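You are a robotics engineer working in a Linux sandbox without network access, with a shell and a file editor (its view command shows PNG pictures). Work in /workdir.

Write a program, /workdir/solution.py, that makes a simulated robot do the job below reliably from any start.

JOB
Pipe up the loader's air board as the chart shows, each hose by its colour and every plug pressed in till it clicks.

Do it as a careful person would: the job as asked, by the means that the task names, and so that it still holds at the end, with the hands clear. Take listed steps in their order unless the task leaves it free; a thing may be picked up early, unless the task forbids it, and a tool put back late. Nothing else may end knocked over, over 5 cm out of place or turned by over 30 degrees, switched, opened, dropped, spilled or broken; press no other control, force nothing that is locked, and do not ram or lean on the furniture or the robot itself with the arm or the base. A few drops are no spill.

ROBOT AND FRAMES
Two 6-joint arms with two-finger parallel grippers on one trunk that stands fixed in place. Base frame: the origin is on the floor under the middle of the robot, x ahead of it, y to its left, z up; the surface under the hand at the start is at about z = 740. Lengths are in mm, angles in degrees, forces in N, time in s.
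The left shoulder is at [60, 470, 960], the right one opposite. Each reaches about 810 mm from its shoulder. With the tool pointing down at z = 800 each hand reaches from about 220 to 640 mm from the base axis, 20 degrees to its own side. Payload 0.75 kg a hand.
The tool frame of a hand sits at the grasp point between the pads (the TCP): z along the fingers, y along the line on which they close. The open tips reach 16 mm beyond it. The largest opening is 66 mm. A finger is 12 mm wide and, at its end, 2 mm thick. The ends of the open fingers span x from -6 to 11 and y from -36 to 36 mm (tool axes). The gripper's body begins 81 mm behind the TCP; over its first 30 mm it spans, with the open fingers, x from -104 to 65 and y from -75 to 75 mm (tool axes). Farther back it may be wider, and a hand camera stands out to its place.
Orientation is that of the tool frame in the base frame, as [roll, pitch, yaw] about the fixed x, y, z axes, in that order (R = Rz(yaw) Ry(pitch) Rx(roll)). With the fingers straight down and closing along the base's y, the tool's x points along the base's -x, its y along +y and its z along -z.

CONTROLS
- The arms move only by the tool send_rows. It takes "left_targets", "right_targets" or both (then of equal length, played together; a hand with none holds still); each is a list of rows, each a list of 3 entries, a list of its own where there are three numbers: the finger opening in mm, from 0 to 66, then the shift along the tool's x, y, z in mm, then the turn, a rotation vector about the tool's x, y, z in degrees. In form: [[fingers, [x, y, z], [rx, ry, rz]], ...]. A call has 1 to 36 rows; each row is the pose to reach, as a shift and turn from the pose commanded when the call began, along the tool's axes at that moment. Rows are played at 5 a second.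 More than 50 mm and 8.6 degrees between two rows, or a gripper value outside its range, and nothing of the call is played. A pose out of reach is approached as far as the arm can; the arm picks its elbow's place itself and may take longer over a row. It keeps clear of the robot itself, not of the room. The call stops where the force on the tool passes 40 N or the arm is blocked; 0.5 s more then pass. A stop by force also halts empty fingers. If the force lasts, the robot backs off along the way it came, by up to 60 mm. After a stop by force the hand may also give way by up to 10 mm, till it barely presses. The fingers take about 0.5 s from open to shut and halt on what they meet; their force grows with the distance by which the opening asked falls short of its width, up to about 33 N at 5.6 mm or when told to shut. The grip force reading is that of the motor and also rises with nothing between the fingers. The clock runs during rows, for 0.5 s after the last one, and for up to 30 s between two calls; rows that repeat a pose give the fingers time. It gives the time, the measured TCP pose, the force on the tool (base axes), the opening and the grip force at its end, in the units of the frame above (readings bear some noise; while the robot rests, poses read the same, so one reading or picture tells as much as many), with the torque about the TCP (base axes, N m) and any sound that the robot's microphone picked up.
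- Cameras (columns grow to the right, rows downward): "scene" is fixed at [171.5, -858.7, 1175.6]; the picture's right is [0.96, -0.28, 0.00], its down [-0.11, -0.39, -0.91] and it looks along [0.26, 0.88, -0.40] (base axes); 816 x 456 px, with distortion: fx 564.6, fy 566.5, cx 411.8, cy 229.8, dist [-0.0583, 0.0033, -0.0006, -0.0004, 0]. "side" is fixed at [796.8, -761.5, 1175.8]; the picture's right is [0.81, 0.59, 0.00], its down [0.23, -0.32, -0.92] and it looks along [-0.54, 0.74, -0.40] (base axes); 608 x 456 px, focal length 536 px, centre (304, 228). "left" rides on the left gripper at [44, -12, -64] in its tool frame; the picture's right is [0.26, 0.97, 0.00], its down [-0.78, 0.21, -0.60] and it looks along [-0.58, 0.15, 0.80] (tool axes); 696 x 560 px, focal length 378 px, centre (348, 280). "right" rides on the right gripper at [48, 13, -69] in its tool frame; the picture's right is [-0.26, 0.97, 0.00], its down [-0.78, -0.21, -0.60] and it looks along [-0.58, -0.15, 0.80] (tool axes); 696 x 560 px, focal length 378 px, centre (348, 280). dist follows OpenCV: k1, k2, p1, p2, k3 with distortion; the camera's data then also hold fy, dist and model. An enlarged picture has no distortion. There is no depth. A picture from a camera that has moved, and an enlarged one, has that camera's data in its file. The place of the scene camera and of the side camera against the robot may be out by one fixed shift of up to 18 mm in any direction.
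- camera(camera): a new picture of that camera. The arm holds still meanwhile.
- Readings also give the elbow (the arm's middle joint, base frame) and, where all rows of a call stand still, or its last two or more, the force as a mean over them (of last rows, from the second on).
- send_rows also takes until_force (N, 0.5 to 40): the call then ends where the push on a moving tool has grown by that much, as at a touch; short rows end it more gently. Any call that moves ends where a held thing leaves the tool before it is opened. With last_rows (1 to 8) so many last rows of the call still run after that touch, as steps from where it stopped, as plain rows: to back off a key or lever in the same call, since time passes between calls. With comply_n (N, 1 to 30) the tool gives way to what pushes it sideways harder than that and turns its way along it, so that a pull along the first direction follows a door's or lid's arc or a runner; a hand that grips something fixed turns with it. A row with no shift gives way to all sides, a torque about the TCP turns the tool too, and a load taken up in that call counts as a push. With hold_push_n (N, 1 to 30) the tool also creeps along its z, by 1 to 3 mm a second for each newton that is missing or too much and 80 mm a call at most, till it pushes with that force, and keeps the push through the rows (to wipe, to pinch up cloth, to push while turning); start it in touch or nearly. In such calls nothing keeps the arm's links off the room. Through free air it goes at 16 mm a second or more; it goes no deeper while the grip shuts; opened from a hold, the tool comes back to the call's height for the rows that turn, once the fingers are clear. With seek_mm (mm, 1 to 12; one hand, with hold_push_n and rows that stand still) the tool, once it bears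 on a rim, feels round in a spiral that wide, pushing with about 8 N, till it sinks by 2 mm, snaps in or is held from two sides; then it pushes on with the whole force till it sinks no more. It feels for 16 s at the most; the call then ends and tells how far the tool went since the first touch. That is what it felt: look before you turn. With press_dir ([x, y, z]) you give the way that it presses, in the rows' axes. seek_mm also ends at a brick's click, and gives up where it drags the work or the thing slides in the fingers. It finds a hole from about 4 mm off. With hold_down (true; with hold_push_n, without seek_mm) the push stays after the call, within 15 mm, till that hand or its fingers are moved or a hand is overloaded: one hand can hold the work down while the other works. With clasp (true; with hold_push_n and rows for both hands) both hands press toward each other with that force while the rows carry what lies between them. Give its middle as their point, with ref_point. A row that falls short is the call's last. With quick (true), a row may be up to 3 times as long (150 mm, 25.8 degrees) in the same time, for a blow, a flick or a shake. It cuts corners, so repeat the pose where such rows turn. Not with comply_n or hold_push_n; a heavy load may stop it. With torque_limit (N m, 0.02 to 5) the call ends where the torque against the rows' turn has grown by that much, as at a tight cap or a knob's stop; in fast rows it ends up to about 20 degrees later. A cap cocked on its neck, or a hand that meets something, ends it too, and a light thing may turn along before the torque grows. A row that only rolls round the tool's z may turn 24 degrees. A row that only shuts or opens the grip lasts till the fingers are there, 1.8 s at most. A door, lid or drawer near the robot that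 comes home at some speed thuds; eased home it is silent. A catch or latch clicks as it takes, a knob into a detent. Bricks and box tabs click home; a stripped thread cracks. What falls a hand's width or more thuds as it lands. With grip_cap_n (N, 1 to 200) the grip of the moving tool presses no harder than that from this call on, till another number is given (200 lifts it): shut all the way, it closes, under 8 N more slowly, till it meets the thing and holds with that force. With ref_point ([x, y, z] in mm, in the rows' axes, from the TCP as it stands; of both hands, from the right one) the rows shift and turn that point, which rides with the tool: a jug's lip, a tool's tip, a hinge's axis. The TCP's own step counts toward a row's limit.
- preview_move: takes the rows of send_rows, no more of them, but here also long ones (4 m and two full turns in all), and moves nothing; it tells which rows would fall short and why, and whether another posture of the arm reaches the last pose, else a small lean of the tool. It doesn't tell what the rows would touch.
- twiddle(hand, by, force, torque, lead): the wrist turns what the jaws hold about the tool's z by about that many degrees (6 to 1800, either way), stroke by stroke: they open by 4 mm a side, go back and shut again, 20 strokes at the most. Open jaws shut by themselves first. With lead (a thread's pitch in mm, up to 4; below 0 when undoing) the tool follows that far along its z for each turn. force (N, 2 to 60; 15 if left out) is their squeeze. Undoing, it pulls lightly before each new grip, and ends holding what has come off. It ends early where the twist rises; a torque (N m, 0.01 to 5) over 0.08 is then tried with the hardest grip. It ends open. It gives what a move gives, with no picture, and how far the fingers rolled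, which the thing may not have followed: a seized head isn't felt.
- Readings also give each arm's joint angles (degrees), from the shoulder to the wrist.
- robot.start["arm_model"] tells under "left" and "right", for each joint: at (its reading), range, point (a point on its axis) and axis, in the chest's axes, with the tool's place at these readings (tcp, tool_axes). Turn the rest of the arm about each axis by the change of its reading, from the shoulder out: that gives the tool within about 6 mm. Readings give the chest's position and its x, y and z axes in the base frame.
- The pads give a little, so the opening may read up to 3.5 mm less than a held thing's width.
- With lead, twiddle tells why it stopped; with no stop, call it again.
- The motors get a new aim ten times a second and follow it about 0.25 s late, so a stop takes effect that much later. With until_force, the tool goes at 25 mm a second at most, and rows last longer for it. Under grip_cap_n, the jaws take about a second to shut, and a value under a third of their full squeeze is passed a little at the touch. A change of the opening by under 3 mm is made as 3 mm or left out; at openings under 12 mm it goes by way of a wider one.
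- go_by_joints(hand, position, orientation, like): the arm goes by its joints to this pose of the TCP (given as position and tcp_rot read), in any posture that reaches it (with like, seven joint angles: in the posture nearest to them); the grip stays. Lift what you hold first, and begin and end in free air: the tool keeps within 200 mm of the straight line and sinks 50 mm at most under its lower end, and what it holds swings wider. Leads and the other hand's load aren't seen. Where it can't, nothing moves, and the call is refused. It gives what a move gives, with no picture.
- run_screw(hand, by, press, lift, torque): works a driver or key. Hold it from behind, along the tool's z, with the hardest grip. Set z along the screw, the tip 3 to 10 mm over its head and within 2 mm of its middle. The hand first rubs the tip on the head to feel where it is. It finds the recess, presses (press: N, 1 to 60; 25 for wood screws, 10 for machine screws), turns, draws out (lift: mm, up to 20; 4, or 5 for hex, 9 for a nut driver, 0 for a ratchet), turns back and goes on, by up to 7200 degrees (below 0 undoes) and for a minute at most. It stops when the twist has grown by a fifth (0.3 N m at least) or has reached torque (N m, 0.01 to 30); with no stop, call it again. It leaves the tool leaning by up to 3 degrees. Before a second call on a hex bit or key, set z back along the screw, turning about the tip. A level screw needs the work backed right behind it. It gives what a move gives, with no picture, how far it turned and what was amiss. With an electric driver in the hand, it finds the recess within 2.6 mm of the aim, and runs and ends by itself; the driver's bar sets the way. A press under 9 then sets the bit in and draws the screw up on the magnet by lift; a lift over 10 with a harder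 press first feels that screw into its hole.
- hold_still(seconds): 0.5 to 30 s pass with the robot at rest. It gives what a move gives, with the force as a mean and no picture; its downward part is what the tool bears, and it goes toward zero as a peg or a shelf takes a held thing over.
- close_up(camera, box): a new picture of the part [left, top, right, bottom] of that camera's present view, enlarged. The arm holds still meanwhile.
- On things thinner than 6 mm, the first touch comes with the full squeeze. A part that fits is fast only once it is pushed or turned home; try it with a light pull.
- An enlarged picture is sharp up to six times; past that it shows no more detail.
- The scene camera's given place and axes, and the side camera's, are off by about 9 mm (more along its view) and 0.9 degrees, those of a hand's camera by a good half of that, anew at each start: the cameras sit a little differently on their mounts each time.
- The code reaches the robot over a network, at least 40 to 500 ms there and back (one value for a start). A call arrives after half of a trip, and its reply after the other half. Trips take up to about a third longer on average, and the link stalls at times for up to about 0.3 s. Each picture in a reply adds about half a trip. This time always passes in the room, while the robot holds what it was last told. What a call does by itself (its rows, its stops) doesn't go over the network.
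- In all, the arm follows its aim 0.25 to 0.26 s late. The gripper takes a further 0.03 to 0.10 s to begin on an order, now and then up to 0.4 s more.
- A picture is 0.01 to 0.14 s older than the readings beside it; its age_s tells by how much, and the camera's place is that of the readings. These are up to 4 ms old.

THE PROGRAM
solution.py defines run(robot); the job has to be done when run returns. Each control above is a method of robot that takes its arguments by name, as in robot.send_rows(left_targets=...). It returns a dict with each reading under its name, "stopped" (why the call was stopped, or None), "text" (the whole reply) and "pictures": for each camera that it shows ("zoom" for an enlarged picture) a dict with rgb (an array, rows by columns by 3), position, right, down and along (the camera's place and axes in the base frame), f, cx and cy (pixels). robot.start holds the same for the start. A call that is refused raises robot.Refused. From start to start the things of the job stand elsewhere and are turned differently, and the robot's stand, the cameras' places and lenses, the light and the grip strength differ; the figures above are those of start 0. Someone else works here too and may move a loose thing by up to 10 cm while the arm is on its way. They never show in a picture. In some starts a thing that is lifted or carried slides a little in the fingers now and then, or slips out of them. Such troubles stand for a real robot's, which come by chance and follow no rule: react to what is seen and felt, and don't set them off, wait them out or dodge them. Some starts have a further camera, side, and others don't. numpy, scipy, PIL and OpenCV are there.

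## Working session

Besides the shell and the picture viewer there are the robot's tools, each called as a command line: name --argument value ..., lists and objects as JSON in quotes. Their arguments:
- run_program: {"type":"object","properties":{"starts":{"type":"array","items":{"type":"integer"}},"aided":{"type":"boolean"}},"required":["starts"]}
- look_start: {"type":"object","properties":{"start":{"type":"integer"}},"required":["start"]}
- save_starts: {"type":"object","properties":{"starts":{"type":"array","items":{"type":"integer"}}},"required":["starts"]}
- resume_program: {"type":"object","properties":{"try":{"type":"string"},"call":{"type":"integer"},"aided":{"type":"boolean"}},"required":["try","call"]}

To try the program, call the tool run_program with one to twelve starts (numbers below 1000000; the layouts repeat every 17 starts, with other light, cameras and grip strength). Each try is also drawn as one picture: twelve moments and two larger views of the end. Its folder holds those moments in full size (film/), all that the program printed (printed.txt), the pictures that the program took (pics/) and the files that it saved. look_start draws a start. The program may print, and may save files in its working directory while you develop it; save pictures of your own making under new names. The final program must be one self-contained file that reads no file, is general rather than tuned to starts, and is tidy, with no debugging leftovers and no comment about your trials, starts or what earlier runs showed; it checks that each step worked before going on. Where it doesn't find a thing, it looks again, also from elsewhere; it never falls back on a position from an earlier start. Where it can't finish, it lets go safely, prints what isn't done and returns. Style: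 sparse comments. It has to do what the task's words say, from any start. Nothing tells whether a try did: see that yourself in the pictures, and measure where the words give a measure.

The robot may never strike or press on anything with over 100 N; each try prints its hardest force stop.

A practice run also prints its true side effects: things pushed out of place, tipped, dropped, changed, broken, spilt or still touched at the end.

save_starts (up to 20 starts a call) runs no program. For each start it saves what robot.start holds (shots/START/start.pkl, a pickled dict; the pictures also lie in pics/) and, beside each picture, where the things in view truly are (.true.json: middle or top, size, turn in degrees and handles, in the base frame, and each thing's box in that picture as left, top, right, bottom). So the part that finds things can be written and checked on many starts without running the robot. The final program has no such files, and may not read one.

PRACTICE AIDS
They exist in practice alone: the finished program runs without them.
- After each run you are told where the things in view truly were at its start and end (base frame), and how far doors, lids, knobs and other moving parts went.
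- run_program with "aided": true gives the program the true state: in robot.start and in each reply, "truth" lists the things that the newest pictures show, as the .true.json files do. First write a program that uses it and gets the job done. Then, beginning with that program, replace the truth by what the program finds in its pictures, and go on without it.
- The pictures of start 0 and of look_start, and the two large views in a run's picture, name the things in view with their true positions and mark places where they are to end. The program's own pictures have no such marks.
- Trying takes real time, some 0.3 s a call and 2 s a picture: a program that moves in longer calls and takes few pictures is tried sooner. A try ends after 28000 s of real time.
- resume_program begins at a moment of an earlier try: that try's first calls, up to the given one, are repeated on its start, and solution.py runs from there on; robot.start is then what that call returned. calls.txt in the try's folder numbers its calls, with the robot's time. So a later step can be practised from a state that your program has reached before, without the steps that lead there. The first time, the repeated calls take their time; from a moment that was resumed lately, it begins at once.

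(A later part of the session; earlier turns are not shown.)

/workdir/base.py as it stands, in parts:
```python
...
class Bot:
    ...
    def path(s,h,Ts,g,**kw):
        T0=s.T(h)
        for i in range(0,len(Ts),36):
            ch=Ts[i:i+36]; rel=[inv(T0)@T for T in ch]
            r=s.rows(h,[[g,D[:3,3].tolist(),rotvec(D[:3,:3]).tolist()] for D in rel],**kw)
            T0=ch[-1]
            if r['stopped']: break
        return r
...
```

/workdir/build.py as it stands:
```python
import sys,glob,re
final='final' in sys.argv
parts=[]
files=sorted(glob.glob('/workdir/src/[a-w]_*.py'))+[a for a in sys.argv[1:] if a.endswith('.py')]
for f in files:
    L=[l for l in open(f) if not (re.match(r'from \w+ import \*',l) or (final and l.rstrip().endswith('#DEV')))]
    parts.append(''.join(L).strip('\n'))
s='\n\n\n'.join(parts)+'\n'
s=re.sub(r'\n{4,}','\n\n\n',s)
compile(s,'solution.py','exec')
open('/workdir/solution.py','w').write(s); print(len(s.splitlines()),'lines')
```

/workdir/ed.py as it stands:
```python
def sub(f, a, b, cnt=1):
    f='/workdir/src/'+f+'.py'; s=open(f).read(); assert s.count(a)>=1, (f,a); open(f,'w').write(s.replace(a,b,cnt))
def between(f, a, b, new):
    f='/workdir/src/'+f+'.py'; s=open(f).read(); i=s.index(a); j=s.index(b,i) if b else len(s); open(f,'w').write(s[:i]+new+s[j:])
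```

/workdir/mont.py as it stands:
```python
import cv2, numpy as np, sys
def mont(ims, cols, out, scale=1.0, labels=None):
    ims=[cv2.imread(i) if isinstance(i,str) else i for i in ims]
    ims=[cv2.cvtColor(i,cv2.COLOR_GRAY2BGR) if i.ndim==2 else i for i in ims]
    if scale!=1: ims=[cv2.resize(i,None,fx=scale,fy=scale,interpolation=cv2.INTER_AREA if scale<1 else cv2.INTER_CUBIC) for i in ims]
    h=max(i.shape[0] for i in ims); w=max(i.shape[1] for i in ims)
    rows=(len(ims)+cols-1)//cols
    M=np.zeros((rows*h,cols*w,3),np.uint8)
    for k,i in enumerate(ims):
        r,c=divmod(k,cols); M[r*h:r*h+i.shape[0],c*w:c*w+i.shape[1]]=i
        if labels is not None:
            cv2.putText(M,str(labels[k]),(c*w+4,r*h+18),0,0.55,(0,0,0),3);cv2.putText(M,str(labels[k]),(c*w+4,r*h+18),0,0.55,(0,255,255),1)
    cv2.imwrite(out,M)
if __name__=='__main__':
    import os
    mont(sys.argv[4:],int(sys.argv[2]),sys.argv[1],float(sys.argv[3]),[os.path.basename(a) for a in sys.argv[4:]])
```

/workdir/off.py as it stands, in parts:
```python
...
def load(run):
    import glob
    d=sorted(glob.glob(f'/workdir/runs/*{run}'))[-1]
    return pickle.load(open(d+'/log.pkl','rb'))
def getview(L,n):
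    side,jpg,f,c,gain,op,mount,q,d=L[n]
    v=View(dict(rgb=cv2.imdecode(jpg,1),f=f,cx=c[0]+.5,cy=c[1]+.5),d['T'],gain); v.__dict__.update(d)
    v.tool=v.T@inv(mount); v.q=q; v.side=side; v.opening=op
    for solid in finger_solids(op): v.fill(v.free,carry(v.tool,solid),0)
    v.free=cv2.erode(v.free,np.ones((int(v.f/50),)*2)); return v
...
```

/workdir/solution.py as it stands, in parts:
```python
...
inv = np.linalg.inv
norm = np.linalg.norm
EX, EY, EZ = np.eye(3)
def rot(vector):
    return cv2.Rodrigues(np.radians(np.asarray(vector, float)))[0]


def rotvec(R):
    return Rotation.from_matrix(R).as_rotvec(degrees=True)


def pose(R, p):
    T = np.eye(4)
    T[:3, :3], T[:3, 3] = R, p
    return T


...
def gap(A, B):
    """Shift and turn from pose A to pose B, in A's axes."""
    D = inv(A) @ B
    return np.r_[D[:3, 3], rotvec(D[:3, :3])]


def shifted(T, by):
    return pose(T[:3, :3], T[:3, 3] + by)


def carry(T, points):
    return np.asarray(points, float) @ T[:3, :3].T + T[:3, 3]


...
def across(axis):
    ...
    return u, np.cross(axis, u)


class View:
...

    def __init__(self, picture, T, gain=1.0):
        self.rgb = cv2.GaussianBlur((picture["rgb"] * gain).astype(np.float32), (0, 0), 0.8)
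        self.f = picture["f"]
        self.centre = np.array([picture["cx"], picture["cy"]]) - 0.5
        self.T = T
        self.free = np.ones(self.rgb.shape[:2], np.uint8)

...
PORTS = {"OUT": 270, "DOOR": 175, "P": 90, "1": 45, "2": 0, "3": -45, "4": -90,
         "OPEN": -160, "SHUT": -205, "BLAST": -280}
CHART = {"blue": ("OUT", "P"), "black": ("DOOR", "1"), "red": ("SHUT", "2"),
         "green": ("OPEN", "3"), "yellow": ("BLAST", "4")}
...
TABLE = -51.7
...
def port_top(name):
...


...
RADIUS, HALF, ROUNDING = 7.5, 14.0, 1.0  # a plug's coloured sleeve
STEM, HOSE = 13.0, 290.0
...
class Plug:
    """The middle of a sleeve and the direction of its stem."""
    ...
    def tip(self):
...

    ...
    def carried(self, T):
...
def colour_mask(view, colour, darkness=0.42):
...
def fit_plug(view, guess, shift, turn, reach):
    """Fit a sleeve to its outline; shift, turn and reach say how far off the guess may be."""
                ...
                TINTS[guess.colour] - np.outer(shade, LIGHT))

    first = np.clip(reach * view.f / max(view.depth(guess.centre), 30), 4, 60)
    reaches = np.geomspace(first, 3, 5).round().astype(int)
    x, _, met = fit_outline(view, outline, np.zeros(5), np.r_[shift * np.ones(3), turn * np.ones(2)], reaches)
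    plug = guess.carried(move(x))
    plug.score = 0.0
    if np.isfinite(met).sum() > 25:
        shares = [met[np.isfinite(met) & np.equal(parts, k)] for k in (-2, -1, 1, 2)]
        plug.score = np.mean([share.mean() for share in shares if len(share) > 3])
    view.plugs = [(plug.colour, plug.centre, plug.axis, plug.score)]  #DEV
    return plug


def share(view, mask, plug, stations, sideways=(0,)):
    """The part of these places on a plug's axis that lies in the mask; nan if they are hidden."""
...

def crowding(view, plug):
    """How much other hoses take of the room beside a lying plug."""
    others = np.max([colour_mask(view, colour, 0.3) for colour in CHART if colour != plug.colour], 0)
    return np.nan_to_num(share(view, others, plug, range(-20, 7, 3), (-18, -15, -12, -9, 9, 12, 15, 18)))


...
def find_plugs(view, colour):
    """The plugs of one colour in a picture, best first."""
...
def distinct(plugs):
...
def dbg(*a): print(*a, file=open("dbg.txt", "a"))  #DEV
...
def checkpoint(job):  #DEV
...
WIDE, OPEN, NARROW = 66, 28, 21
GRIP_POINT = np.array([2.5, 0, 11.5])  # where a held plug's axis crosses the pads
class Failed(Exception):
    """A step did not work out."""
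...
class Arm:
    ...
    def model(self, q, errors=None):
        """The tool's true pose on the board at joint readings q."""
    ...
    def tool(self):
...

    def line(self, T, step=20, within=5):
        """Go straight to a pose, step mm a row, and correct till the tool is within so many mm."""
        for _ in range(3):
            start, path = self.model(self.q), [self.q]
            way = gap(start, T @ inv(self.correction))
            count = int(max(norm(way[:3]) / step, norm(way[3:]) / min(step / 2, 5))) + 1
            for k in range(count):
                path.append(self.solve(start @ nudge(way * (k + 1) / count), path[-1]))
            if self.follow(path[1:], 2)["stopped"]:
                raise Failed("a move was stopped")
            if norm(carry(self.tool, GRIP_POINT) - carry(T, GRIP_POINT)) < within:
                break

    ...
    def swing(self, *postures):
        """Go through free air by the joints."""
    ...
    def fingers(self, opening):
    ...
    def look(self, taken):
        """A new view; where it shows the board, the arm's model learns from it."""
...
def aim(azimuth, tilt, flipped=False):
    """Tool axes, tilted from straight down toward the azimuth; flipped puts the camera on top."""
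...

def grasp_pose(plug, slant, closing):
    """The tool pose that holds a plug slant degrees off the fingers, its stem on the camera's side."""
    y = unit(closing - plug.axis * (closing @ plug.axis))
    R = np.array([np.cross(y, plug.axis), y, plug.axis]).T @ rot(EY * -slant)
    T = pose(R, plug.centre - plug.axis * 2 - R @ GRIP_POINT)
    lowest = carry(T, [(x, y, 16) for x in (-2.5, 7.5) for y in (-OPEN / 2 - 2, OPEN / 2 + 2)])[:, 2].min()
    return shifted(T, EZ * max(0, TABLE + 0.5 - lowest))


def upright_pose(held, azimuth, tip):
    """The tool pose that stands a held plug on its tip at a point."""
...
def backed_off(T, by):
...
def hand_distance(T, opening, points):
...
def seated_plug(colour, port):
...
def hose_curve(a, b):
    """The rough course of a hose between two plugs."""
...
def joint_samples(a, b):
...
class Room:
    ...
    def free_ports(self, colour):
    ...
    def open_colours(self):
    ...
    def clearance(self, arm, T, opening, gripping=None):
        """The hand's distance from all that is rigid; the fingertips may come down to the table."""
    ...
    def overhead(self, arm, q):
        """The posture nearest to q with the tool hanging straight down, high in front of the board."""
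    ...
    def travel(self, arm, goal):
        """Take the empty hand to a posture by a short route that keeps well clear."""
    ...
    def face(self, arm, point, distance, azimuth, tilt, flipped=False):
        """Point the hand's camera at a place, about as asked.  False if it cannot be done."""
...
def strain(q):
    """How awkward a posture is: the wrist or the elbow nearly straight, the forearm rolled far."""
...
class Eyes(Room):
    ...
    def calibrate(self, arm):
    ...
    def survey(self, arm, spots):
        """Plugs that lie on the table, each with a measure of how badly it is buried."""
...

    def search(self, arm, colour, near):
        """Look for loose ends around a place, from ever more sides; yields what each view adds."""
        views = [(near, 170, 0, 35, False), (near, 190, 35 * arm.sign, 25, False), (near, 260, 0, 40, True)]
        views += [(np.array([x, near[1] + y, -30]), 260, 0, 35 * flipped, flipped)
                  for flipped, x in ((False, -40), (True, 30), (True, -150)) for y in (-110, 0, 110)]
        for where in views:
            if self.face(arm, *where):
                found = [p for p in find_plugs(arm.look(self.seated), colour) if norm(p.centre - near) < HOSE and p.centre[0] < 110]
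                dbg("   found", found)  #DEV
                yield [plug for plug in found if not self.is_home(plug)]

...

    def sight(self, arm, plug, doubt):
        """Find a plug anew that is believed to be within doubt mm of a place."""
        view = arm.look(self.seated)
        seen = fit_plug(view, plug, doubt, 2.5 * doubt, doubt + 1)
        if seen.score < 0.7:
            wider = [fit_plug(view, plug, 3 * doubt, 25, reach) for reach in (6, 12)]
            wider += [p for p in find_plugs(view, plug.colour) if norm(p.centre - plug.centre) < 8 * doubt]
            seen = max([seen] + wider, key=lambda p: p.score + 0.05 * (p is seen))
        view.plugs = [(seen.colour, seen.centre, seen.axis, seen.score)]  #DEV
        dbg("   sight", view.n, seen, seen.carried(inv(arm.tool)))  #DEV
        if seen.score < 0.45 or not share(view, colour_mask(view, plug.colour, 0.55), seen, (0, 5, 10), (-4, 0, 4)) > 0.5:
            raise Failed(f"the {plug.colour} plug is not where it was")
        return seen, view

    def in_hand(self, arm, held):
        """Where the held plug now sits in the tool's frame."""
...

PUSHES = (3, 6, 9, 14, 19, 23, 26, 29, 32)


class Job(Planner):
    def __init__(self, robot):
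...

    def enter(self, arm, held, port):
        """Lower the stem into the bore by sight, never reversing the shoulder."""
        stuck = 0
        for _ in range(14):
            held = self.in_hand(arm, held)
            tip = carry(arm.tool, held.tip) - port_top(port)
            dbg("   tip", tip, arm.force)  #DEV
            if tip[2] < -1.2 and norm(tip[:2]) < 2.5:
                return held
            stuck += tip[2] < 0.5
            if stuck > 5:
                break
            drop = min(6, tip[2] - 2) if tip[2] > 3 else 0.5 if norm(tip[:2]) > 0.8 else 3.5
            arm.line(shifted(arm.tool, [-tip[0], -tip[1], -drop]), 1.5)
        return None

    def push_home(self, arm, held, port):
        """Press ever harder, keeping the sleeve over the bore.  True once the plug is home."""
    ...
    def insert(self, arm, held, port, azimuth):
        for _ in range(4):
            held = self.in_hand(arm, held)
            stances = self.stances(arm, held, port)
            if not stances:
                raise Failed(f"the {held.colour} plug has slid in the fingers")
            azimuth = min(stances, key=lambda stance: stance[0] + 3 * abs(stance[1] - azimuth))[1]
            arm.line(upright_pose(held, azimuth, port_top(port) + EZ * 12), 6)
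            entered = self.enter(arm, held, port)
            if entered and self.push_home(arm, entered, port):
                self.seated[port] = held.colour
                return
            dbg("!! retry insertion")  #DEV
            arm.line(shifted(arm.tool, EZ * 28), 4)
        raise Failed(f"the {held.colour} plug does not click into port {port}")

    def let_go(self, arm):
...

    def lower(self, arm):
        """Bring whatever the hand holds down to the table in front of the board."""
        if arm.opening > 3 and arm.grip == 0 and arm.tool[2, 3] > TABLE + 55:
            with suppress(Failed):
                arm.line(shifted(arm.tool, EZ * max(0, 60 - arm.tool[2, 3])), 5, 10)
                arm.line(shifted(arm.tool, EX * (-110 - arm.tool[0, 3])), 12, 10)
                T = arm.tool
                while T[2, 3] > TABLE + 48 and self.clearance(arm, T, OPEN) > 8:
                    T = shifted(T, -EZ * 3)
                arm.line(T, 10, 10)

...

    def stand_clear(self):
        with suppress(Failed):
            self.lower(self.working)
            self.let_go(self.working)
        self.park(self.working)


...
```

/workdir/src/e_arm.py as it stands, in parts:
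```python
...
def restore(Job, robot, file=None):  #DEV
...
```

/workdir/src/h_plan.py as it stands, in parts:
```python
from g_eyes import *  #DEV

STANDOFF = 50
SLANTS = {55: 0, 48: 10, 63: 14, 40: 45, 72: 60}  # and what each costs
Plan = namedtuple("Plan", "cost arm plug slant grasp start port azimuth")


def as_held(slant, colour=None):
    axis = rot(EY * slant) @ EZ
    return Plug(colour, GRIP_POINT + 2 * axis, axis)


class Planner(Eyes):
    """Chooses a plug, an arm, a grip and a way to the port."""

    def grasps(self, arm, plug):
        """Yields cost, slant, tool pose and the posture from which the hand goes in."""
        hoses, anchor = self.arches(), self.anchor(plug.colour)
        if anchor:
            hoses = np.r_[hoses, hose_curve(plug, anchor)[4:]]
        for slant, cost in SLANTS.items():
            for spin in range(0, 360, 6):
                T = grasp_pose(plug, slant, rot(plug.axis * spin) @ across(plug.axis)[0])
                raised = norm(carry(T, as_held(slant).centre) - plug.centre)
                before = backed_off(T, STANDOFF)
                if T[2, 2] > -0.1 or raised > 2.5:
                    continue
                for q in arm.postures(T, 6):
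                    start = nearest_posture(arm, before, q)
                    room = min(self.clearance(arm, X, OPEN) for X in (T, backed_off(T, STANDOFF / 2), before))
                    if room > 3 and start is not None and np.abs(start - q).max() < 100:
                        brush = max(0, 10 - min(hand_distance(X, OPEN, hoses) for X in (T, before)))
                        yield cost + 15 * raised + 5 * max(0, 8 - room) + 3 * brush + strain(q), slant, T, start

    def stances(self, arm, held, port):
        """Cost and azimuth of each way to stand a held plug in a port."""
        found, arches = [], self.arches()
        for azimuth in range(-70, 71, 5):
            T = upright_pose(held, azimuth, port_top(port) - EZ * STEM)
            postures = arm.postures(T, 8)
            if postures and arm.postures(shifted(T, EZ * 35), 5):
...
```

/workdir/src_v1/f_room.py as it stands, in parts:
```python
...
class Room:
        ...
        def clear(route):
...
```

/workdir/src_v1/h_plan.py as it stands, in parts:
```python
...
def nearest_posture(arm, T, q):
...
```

```bash
cd /workdir && python3 - <<'EOF'
from ed import *
f='d_plug'
sub(f,'''        shares = [met[np.isfinite(met) & np.equal(parts, k)] for k in (-2, -1, 1, 2)]
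        plug.score = np.mean([share.mean() for share in shares if len(share) > 3])
''','''        seen = {k: met[np.isfinite(met) & np.equal(parts, k)] for k in (-2, -1, 1, 2)}
        marks = {k: part.mean() for k, part in seen.items() if len(part) > 3}
        plug.score = min(np.mean(list(marks.values())), 0.25 + max(marks.get(-2, 0), marks.get(2, 0)))
''')
f='e_arm'
sub(f,'''    def line(self''','''    def reach(self, point, q):
        """The posture with the wrist angles of q that brings the grip nearest to a point."""
        low, high = self.low[:3] + [3, 3, 30], self.high[:3] - 3
        fit = least_squares(lambda p: carry(self.model(np.r_[p, q[3:]]), GRIP_POINT) - point,
                            np.clip(q[:3], low + 0.01, high - 0.01), bounds=(low, high), xtol=1e-3)
        return np.r_[fit.x, q[3:]]

    def line(self''')
f='f_room'
sub(f,'''def grasp_pose(plug, slant, closing):
    """The tool pose that holds a plug slant degrees off the fingers, its stem on the camera's side."""''','''def grasp_pose(plug, slant, back, closing):
    """The tool pose that holds a plug back mm behind its middle, the stem slanting to the camera's side."""''')
sub(f,'plug.centre - plug.axis * 2 - R','plug.centre - plug.axis * back - R')
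f='g_eyes'
between(f,'    def search(','    def sight(','''    def search(self, colour, near):
        """Look for free ends around a place, from ever more sides; yields those of each view."""
        for arm in sorted(self.arms, key=lambda arm: arm is not self.working):
            views = [(near, 170, 0, 35, False), (near, 190, 35 * arm.sign, 25, False), (near, 280, 0, 35, True)]
            views += [(np.array([x, near[1] + y, -30]), 300, 0, tilt, True)
                      for x, tilt in ((-70, 45), (30, 25)) for y in (-120, 120)]
            for where in views:
                if self.face(arm, *where):
                    found = [plug for plug in find_plugs(arm.look(self.seated), colour)
                             if norm(plug.centre - near) < HOSE and plug.centre[0] < 110 and not self.is_home(plug)]
                    dbg("   found", found)  #DEV
                    yield found

    def is_home(self, plug):
        return any(norm((plug.centre - port_top(port) - EZ * HALF) / [30, 16, 20]) < 1 for port in self.seated)

    def unconfirmed(self):
        """The ports taken for done in which no view shows a plug that is home."""
        def shows_home(view, port):
            home = seated_plug(self.seated[port], port)
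            plug = fit_plug(view, home, np.array([0.4, 0.4, 6]), 1, 6)
            return plug.score > 0.4 and norm(plug.centre - home.centre) < 2.5 and has_colour(view, plug)

        doubtful = set(self.seated)
        for azimuth, tilt, flipped in ((0, 40, False), (25, 65, True), (-25, 45, False)):
            for port in ("DOOR", "OUT", "1", "P", "3", "SHUT", "2", "4", "OPEN", "BLAST"):
                arm = self.arms[PORTS[port] <= 0]
                if port in doubtful and self.face(arm, port_top(port) + EZ * 25, 220, azimuth, tilt, flipped):
                    view = arm.look(self.seated)
                    doubtful -= {other for other in doubtful if shows_home(view, other)}
                    dbg("INSPECT", view.n, port, doubtful)  #DEV
        return doubtful

''')
sub(f,'not share(view, colour_mask(view, plug.colour, 0.55), seen, (0, 5, 10), (-4, 0, 4)) > 0.5','not has_colour(view, seen)')
sub('d_plug','def crowding','''def has_colour(view, plug):
    return share(view, colour_mask(view, plug.colour, 0.55), plug, (0, 5, 10), (-4, 0, 4)) > 0.5


def crowding''')
open('/workdir/src/h_plan.py','w').write('''from g_eyes import *  #DEV

STANDOFF = 50
SLEEVE, NECK = 2, 27  # places to grip, behind a sleeve's middle
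SLANTS = {55: 0, 48: 10, 63: 14, 40: 45, 72: 60}  # and what each costs
ANY_SLANTS = {55: 0, 72: 0, 40: 10, 90: 10, 25: 30, 110: 30, 130: 50}
Grip = namedtuple("Grip", "cost arm plug slant back pose start")
Plan = namedtuple("Plan", "cost grip port azimuth")  # without a port the plug is only moved to a better place


def as_held(slant, colour=None):
    axis = rot(EY * slant) @ EZ
    return Plug(colour, GRIP_POINT + SLEEVE * axis, axis)


def stands_in(plug, port):
    return norm((plug.centre - port_top(port) - EZ * 19) / [12, 8, 12]) < 1 and plug.axis[2] < -0.85


class Planner(Eyes):
    """Chooses a plug, an arm, a grip and a way to the port."""

    def __init__(self, robot):
        super().__init__(robot)
        self.missed = []  # grip poses that came to nothing

    def grips(self, arm, plug, slants, back):
        """Yields the grips for which there is room, each with the posture from which the hand goes in."""
        hoses, anchor = self.arches(), self.anchor(plug.colour)
        if anchor:
            hoses = np.r_[hoses, hose_curve(plug, anchor)[4:]]
        for slant in slants:
            for spin in range(0, 360, 6):
                T = grasp_pose(plug, slant, back, rot(plug.axis * spin) @ across(plug.axis)[0])
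                raised = norm(carry(T, GRIP_POINT) + back * plug.axis - plug.centre)
                before = backed_off(T, STANDOFF)
                if T[2, 2] > -0.1 or raised > 2.5:
                    continue
                for q in arm.postures(T, 6):
                    start = nearest_posture(arm, before, q)
                    room = min(self.clearance(arm, X, OPEN) for X in (T, backed_off(T, STANDOFF / 2), before))
                    if room > 3 and start is not None and np.abs(start - q).max() < 100:
                        brush = max(0, 10 - min(hand_distance(X, OPEN, hoses) for X in (T, before)))
                        tried = sum(1 + (norm(gap(T, X)[3:]) < 10) for X in self.missed if norm(gap(T, X)[:3]) < 30)
                        cost = slants[slant] + 15 * raised + 5 * max(0, 8 - room) + 3 * brush + 60 * tried + strain(q)
                        yield Grip(cost, arm, plug, slant, back, T, start)

    def stances(self, arm, held, port):
        """Cost and azimuth of each way to stand a held plug in a port."""
        found, arches = [], self.arches()
        for azimuth in range(-70, 71, 5):
            T = upright_pose(held, azimuth, port_top(port) - EZ * STEM)
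            postures = arm.postures(T, 8)
            if postures and arm.postures(shifted(T, EZ * 35), 5):
                room = min(self.clearance(arm, X, OPEN) for X in (T, backed_off(T, 25)))
                if room > 2:
                    brush = max(0, 5 - hand_distance(T, OPEN, arches))
                    cost = min(map(strain, postures)) + 5 * max(0, 9 - room) + brush + 0.25 * abs(azimuth)
                    found.append((cost, azimuth))
        return found

    def short_route(self, arm, q, held, port, azimuth):
        """Postures that take a hose's second end along the front of the other hoses; None if there are none."""
        start, anchor, arches = arm.model(q), self.anchor(held.colour), self.arches()
        plug = held.carried(start)
        lifted = shifted(start, EZ * max(15, 20 - min(plug.tip[2], plug.centre[2] - 15)))
        goal = upright_pose(held, azimuth, port_top(port) + [-40, 0, 22])
        first = nearest_posture(arm, lifted, q)
        if first is None or np.abs(first - q).max() > 120:
            return None
        for last in sorted(arm.postures(goal, 8), key=lambda p: norm(p - first) + 3 * strain(p)):
            for front in (-50, -85, -120):
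                places = np.linspace(carry(lifted, GRIP_POINT), carry(goal, GRIP_POINT), 5)
                places[1:-1, 0] = np.minimum(places[1:-1, 0], front)
                route = [arm.reach(*stop) for stop in zip(places, np.linspace(first, last, 5))]
                poses = [arm.model(p) for a, b in zip(route, route[1:]) for p in joint_samples(a, b)]
                points = np.concatenate([carry(T, [held.tip, held.centre]) for T in poses])
                if (points[:, 2].min() > 8 and norm(points - anchor.centre, axis=1).max() < 0.85 * HOSE
                        and norm(points[:, None] - arches, axis=2).min(initial=99) > 20
                        and all(held.carried(T).axis[2] < 0.5 and self.clearance(arm, T, 14) > 5 for T in poses)):
                    return route
        return None

    def plan(self, plugs):
        """The best plan for any of these plugs, which come with a cost of their own; None if there is none."""
        stances = lru_cache(None)(lambda arm, slant, port: self.stances(arm, as_held(slant), port))
        plans = []
        for plug, own in plugs.items():
            ports = self.free_ports(plug.colour)
            mate = next((p for p in plugs if p.colour == plug.colour and p is not plug), None)
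            grips = [grip for arm in self.arms for grip in self.grips(arm, plug, SLANTS, SLEEVE)]
            for port in ports:
                if grips and stands_in(plug, port):
                    return Plan(0, min(grips, key=lambda grip: grip.cost), port, 0)
                for grip in grips:
                    for cost, azimuth in stances(grip.arm, grip.slant, port):
                        R = aim(azimuth, grip.slant)
                        if len(ports) == 1:
                            cost += 0.3 * norm(rotvec(R.T @ grip.pose[:3, :3]))
                        elif mate:
                            # The other end hangs beside the hand; it should come down in front of the board.
                            side = R[:, 1] * np.sign((mate.centre - plug.centre) @ grip.pose[:3, 1])
                            onward = sum(PORTS[p] - PORTS[port] for p in ports)
                            cost += 150 * max(0, side[0] + 0.6) + 40 * (side[1] * onward < 0)
                        else:
                            cost += 150 + abs(azimuth)
                        plans.append(Plan(own + grip.cost + cost, grip, port, azimuth))
        tested = set()
        for plan in sorted(plans, key=lambda plan: plan.cost):
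            grip = plan.grip
            if not self.anchor(grip.plug.colour):
                return plan
            if (id(grip), plan.azimuth // 30) not in tested and len(tested) < 60:
                tested.add((id(grip), plan.azimuth // 30))
                q = nearest_posture(grip.arm, grip.pose, grip.start)
                if self.short_route(grip.arm, q, as_held(grip.slant, grip.plug.colour), plan.port, plan.azimuth):
                    return plan
        return None

    def plan_shift(self, plugs):
        """A plan to get hold of one of these plugs anyhow; None if there is none."""
        grips = [grip for plug in distinct(plugs) for arm in self.arms for back in (SLEEVE, NECK)
                 for grip in self.grips(arm, plug, ANY_SLANTS, back)]
        plans = [Plan(grip.cost + grip.back - 100 * grip.plug.score, grip, None, 0) for grip in grips]
        return min(plans, key=lambda plan: plan.cost, default=None)
''')
f='i_job'
between(f,'    def __init__','    def enter(','''    def approach(self, plan, plugs):
        """Go to where the grip begins and look; plan anew if the plug is not as the plan took it to be."""
        for _ in range(3):
            grip, arm = plan.grip, plan.grip.arm
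            dbg("PLAN", arm.side, grip.plug, "cost %d slant %d port %s az %d" % (plan.cost, grip.slant, plan.port, plan.azimuth), grip.back, grip.pose[:3, 2] * 100, grip.start)  #DEV
            if grip.plug.colour in self.loose:
                self.loose[grip.plug.colour] = grip.plug
            self.missed.append(grip.pose)
            arm.fingers(OPEN)
            self.travel(arm, grip.start)
            plug, view = self.sight(arm, grip.plug, 5)
            T = grasp_pose(plug, grip.slant, grip.back, grip.pose[:3, 1])
            if norm(gap(T, grip.pose)) < 25 and self.clearance(arm, T, OPEN) > 2 and arm.postures(T):
                if plug.lying and crowding(view, plug) > 0.02:
                    arm.fingers(NARROW)
                return plan._replace(grip=grip._replace(plug=plug, pose=T))
            self.missed.pop()
            plugs = {plug if other is grip.plug else other: cost for other, cost in plugs.items()}
            plan = self.plan(plugs) or self.plan_shift([plug])
            if plan is None:
                break
        raise Failed(f"there is no room to grip the {plug.colour} plug")

    def pick(self, grip):
        """Close in by sight and shut the fingers; returns the plug in the tool's frame."""
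        arm, plug, T = grip.arm, grip.plug, grip.pose
        for short, step, within in ((20, 7, 2), (0, 3, 1)):
            if self.clearance(arm, T, arm.grip) < 0:
                raise Failed(f"there is no room to grip the {plug.colour} plug")
            arm.line(backed_off(T, short), step, within)
            plug, _ = self.sight(arm, plug, 3)
            T = grasp_pose(plug, grip.slant, grip.back, T[:3, 1])
        miss = carry(T, GRIP_POINT) - carry(arm.tool, GRIP_POINT)
        if 1.8 < norm(miss) < 12:
            arm.line(shifted(arm.tool, miss), 2, 1.2)
        arm.fingers(0)
        return plug.carried(inv(arm.tool))

    def shift(self, arm, held):
        """Set a plug down on open ground in front of its ports."""
        plug = held.carried(arm.tool)
        lowest = min(plug.tip[2], plug.centre[2] - RADIUS)
        lift = max(20, 10 - lowest)
        home = self.anchor(plug.colour)
        place = np.r_[-85, home.centre[1]] if home else np.r_[-140, np.mean([PORTS[p] for p in CHART[plug.colour]])]
        way = np.r_[np.clip(place - plug.centre[:2], [-200, -60], [100, 60]), 0]
        arm.line(shifted(arm.tool, EZ * lift), 6, 10)
        arm.line(shifted(arm.tool, way * EX), 8, 10)
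        with suppress(Failed):
            arm.line(shifted(arm.tool, way * EY * (0.3 if home else 1)), 8, 10)
        self.sink(arm, lowest + lift - TABLE - 3)
        self.loose[plug.colour] = held.carried(arm.tool)

    def bring_first(self, arm, held, port, azimuth):
        """Stand the held plug upright in front of its port, the hose's other end on the table beside it."""
        front = port_top(port) - EX * (85 - abs(azimuth) / 2)
        postures = arm.postures(upright_pose(held, azimuth, front + [-15, 0, 110]))
        if not postures:
            raise Failed(f"there is no way to port {port}")
        q = min(postures, key=strain)
        arm.line(shifted(arm.tool, EZ * 90), 12, 10)
        arm.swing(self.overhead(arm, arm.q), self.overhead(arm, q), q)
        arm.line(upright_pose(held, azimuth, front + EZ * 22), 12, 10)
        arm.line(upright_pose(held, azimuth, port_top(port) + [-35, 0, 20]), 8, 10)
        return azimuth

    def bring_second(self, arm, held, port, planned):
        """Stand the held plug upright in front of its port without stretching the hose."""
        others = sorted(self.stances(arm, held, port), key=lambda stance: stance[0] + abs(stance[1] - planned))
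        for azimuth in [planned] + [azimuth for _, azimuth in others]:
            route = self.short_route(arm, arm.q, held, port, azimuth)
            if route:
                arm.line(arm.model(route[0]), 12, 10)
                arm.swing(*route[1:])
                return azimuth
        raise Failed(f"there is no way to port {port}")

''')
sub(f,'''                self.seated[port] = held.colour
                return
''','''                return
''')
between(f,'    def lower(','    def stand_clear','''    def sink(self, arm, most):
        """Lower the hand by so much, or as far as there is room."""
        depth = 0
        while depth < most and self.clearance(arm, shifted(arm.tool, -EZ * depth), OPEN) > 8:
            depth += 2
        arm.line(shifted(arm.tool, -EZ * depth), 8, 10)

    def lower(self, arm):
        """Bring whatever the hand holds down to the table in front of the board."""
        if arm.opening > 3 and arm.grip == 0 and arm.tool[2, 3] > TABLE + 55:
            with suppress(Failed):
                arm.line(shifted(arm.tool, EZ * max(0, 55 - arm.tool[2, 3])), 5, 10)
                arm.line(shifted(arm.tool, EX * min(0, -95 - arm.tool[0, 3])), 10, 10)
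                self.sink(arm, arm.tool[2, 3] - TABLE - 42)

    def carry_out(self, plan):
        """Take one plug to its port and press it home."""
        arm, port, colour = plan.grip.arm, plan.port, plan.grip.plug.colour
        held = self.pick(plan.grip)
        if port is None:
            return self.shift(arm, held)
        held = self.in_hand(arm, held)
        if not (stands_in(plan.grip.plug, port) and self.push_home(arm, held, port)):
            try:
                bring = self.bring_second if self.anchor(colour) else self.bring_first
                self.insert(arm, held, port, bring(arm, held, port, plan.azimuth))
            except Failed:
                self.lower(arm)
                self.loose[colour] = Plug(colour, np.r_[arm.tool[:2, 3], -30], -EZ)
                raise
        dbg("SEATED", port)  #DEV
        self.seated[port] = colour
        self.missed.clear()
        self.loose[colour] = Plug(colour, port_top(port) + [-65, 55 * np.sign(plan.azimuth), -25], -EZ)
        if not self.free_ports(colour):
            del self.loose[colour]

    def next_plan(self):
        """A plan and the plugs it was chosen from.  A hose that has been begun comes first."""
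        for colour, end in self.loose.items():
            seen = {}
            for found in self.search(colour, end.centre):
                plugs = dict.fromkeys(found, 0)
                plan = self.plan(plugs) or (self.plan_shift({**seen, **plugs}) if seen else None)
                seen.update(plugs)
                if plan:
                    return plan, plugs if plan.port else seen
        plugs, plan = {}, None
        for spots in SURVEYS:
            for arm in self.arms:
                if spots is SURVEYS[0] and all(PORTS[CHART[colour][0]] * arm.sign > 0 for colour in self.open_colours()):
                    continue
                plugs.update(self.survey(arm, spots))
                plugs = {plug: plugs[plug] for plug in distinct(plugs)}
                dbg("SURVEY", arm.side, [(p, int(c)) for p, c in plugs.items()])  #DEV
                plan = self.plan(plugs)
                if plan and plan.cost < 140:
                    break
            if plan:
                return plan, plugs
        plan = self.plan_shift(plugs)
        if plan is None:
            raise Failed("no loose plug is found that can be gripped")
        return plan, plugs

    def inspect(self):
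        """Look over the finished board; a plug that has come out is to be fitted again."""
        for port in self.unconfirmed():
            print(f"The plug in port {port} does not look home.")
            colour = self.seated.pop(port)
            self.loose[colour] = Plug(colour, port_top(port) - EX * 20, -EZ)

    def pipe_up(self):
        for arm in self.arms:
            if arm.fixes: continue  #DEV
            self.calibrate(arm)
        for _ in range(ROUNDS):
            if not self.open_colours():
                break
            try:
                checkpoint(self)  #DEV
                self.carry_out(self.approach(*self.next_plan()))
                self.let_go(self.working)
                if not self.open_colours():
                    self.inspect()
            except Failed as trouble:
                print(f"Setback: {trouble}.")
                dbg("!! FAILED", trouble)  #DEV
                if "no loose plug" in str(trouble) or len(self.missed) > 5: break  #DEV
                with suppress(Failed):
                    self.let_go(self.working)

''')
sub(f,'''PUSHES = (3, 6, 9, 14, 19, 23, 26, 29, 32)
''','''PUSHES = (3, 6, 9, 14, 19, 23, 26, 29, 32)
SURVEYS = [(-170, 400), (-170, 220), (-170, 40)], [(-230, -60), (-120, 120), (-230, 300), (-120, 500)]
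ROUNDS = 32
''')
EOF
python3 build.py; python3 -m pyflakes solution.py 2>&1 | head; N=$(sed -n 383,400p runs/020_start2/dbg.txt | grep checkp | head -1 | cut -d' ' -f2); echo /workdir/runs/020_start2/cp$N.pkl | tee resume.txt
```

```text
1483 lines
python3.13: No module named pyflakes
/workdir/runs/020_start2/cp299.pkl
```

```bash
cd /workdir && cat > tmp/t.py <<'EOF'
import sys,re,glob; sys.path.insert(0,'/workdir')
from off import *
def P(s):
    m=re.search(r'<(\w+) \[([^\]]*)\] \[([^\]]*)\] (\S+)>',s); return Plug(m[1],np.array(m[2].split(),float),np.array(m[3].split(),float),float(m[4]))
for run in ('020_start2','020_start3','020_start4','020_start5'):
    L=load(run); out=[]; low=[]
    for l in open(f'/workdir/runs/{run}/dbg.txt'):
        if l.startswith('checkp'): job=restore(Job,None,f'/workdir/runs/{run}/cp{l.split()[1]}.pkl')
        if l.startswith('PLAN') and job.anchor(P(l).colour):
            t=time.time(); p=job.plan({P(l):0}); out.append('%s %s>%s %.0fs'%(p and p.port,l.split('cost ')[1].split()[0],p and int(p.cost),time.time()-t))
        if l.startswith('   sight'):
            n=int(l.split()[1]); v=getview(L,n); a=Plug(*v.plugs[0]); b=fit_plug(v,a,1,2,2)
            if b.score<0.55 and a.score>=.45: low.append('%d:%d>%d'%(n,a.score*100,b.score*100))
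    print(' | '.join(out)); print('   ',*low)
EOF
python3 tmp/t.py
```

```text
P 15>15 1s | 3 11>11 1s | 4 7>7 1s | 1 14>14 1s
   
1 7>7 1s | 2 6>5 1s | OPEN 8>8 1s | P 5>5 1s | P 27>27 1s | P 13>13 1s | P 10>10 1s | P 88>87 1s
   
4 4>4 1s | 2 14>14 1s | 2 76>76 1s | 1 10>10 0s | P 16>17 1s | 3 23>23 1s
   
4 10>10 1s | 3 13>13 1s | 1 4>4 1s | 1 66>66 1s | 2 5>5 1s | P 17>17 1s
    121:53>52
```

resume_program --try "020_start2" --call 299

```text
start 2: the program ran to its end; ended at 1653 s after 395 calls; force stops 0; side effects: none; picture: runs/022_start2/film.png
truly, at the start (base frame, mm): blue air hose middle [270.0, 5.0, 744.0]; blue hose plug middle [350.0, 74.0, 747.0], turned -76.0 degrees; blue hose plug middle [373.0, -19.0, 747.0], turned -76.0 degrees; black air hose middle [321.0, 151.0, 744.0]; black hose plug middle [395.0, 226.0, 747.0], turned -72.0 degrees; black hose plug middle [425.0, 135.0, 747.0], turned -72.0 degrees; red air hose middle [281.0, -176.0, 746.0]; red hose plug middle [382.0, -142.0, 748.0], turned -97.0 degrees; red hose plug middle [366.0, -236.0, 747.0], turned -97.0 degrees; green air hose middle [308.0, -323.0, 744.0]; green hose plug middle [411.0, -299.0, 747.0], turned -103.0 degrees; green hose plug middle [389.0, -392.0, 747.0], turned -103.0 degrees; yellow air hose middle [291.0, -123.0, 744.0]; yellow hose plug middle [396.0, -101.0, 747.0], turned -105.0 degrees; yellow hose plug middle [369.0, -194.0, 747.0], turned -104.0 degrees
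truly, at the end (base frame, mm): blue air hose middle [542.0, 29.0, 891.0]; blue hose plug middle [535.0, -59.0, 804.0], turned 72.0 degrees; blue hose plug middle [535.0, 120.0, 804.0], turned 66.0 degrees; black air hose middle [534.0, -40.0, 896.0]; black hose plug middle [535.0, -105.0, 804.0], turned 49.0 degrees; black hose plug middle [535.0, 25.0, 804.0], turned 48.0 degrees; red air hose middle [612.0, -269.0, 776.0]; red hose plug middle [564.0, -349.0, 782.0], turned 100.0 degrees; red hose plug middle [509.0, -278.0, 767.0], turned 145.0 degrees; green air hose middle [536.0, -251.0, 897.0]; green hose plug middle [535.0, -310.0, 804.0], turned 141.0 degrees; green hose plug middle [534.0, -195.0, 804.0], turned 118.0 degrees; yellow air hose middle [538.0, -334.0, 889.0]; yellow hose plug middle [535.0, -430.0, 804.0], turned 130.0 degrees; yellow hose plug middle [535.0, -240.0, 804.0], turned 123.0 degrees
Setback: there is no room to grip the red plug.
Setback: no loose plug is found that can be gripped.
open: ['red']
```

```bash
cd /workdir && awk '/PLAN right <yellow/{exit} 1' runs/022_start2/dbg.txt | grep -v 'follow' | sed 's/  */ /g;s/\[ /[/g; s/^ look \([0-9]*\).*/#\1/; s/^ swing \(.\)[a-z]* \(\[[^]]*\]\).*/\1\2/' | cut -c1-130 | head -44;  python3 off.py 022_start2 0 1 2 3 4 5 6 7
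```

```text
checkpoint 299
 route 2 37
r[-6.7 14. 149.6 -50.9 -55.5 16.4]
r[36.2 13.4 131.1 -74.3 21.1 104.2]
#0
 found [<red [-20.8 -127.1 -25.7] [-80 -21 -57] 0.75>]
 route 2 29
r[36. -3.3 122.8 -34.8 36.7 59.9]
r[18.5 7.9 127.8 18.5 22.9 -32.3]
#1
 found []
r[34.7 -7.1 128.4 -37.9 35.1 -117.7]
#2
 found [<red [-21.4 -126.1 -29.7] [-83 -18 -53] 0.80>]
r[12.6 -27.2 151.3 -40.8 15.4 -131.1]
#3
 found []
r[60.3 2.5 122.6 -60.3 47.4 -78.8]
#4
 found [<red [-32.8 -123. -10.4] [-78 -21 -59] 0.69>]
PLAN right <red [-32.8 -123. -10.4] [-78 -21 -59] 0.69> cost -1 slant 110 port None az 0 27 [79.9 21.3 -56.2] [29.9 21.6 132. 22. 
r[29.9 21.6 132. 22. -29.3 -10.4]
#5
 sight 5 <red [-21.8 -126.9 -25.1] [-81 -19 -55] 0.75> <red [35.8 -4.1 68.8] [93 1 -38] 0.75>
!! FAILED there is no room to grip the red plug
checkpoint 316
r[36.7 16.5 121.3 -59. 24.2 88.2]
#6
 found [<red [-21.2 -127.5 -25.6] [-84 -21 -50] 0.71>]
r[21.1 11.7 118.3 12.6 27.8 -23.9]
#7
 found [<red [-22.4 -126.7 -25.2] [-87 -21 -44] 0.86>]
r[35.5 -1.2 118.4 -35.1 38.8 -120.7]
#8
 found [<red [31.3 -197.5 -10.7] [-72 -50 48] 0.90>, <red [-19.2 -125.7 -44.2] [-98 -22 -1] 0.77>]
r[21.5 -25.4 150.1 -54.1 20.4 -112.1]
#9
 found [<red [33.3 -196.5 -12.4] [-71 -51 49] 0.83>]
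r[62.5 6.3 117.4 -59. 49.7 -78.9]
#10
 found [<red [-24.9 -126.4 -21.9] [-84 -19 -51] 0.68>]
r[9.5 9.1 99.5 -7.4 47.5 -165.9]
#11
 found [<red [30.1 -200.3 -0.9] [-66 -52 54] 0.92>]
```

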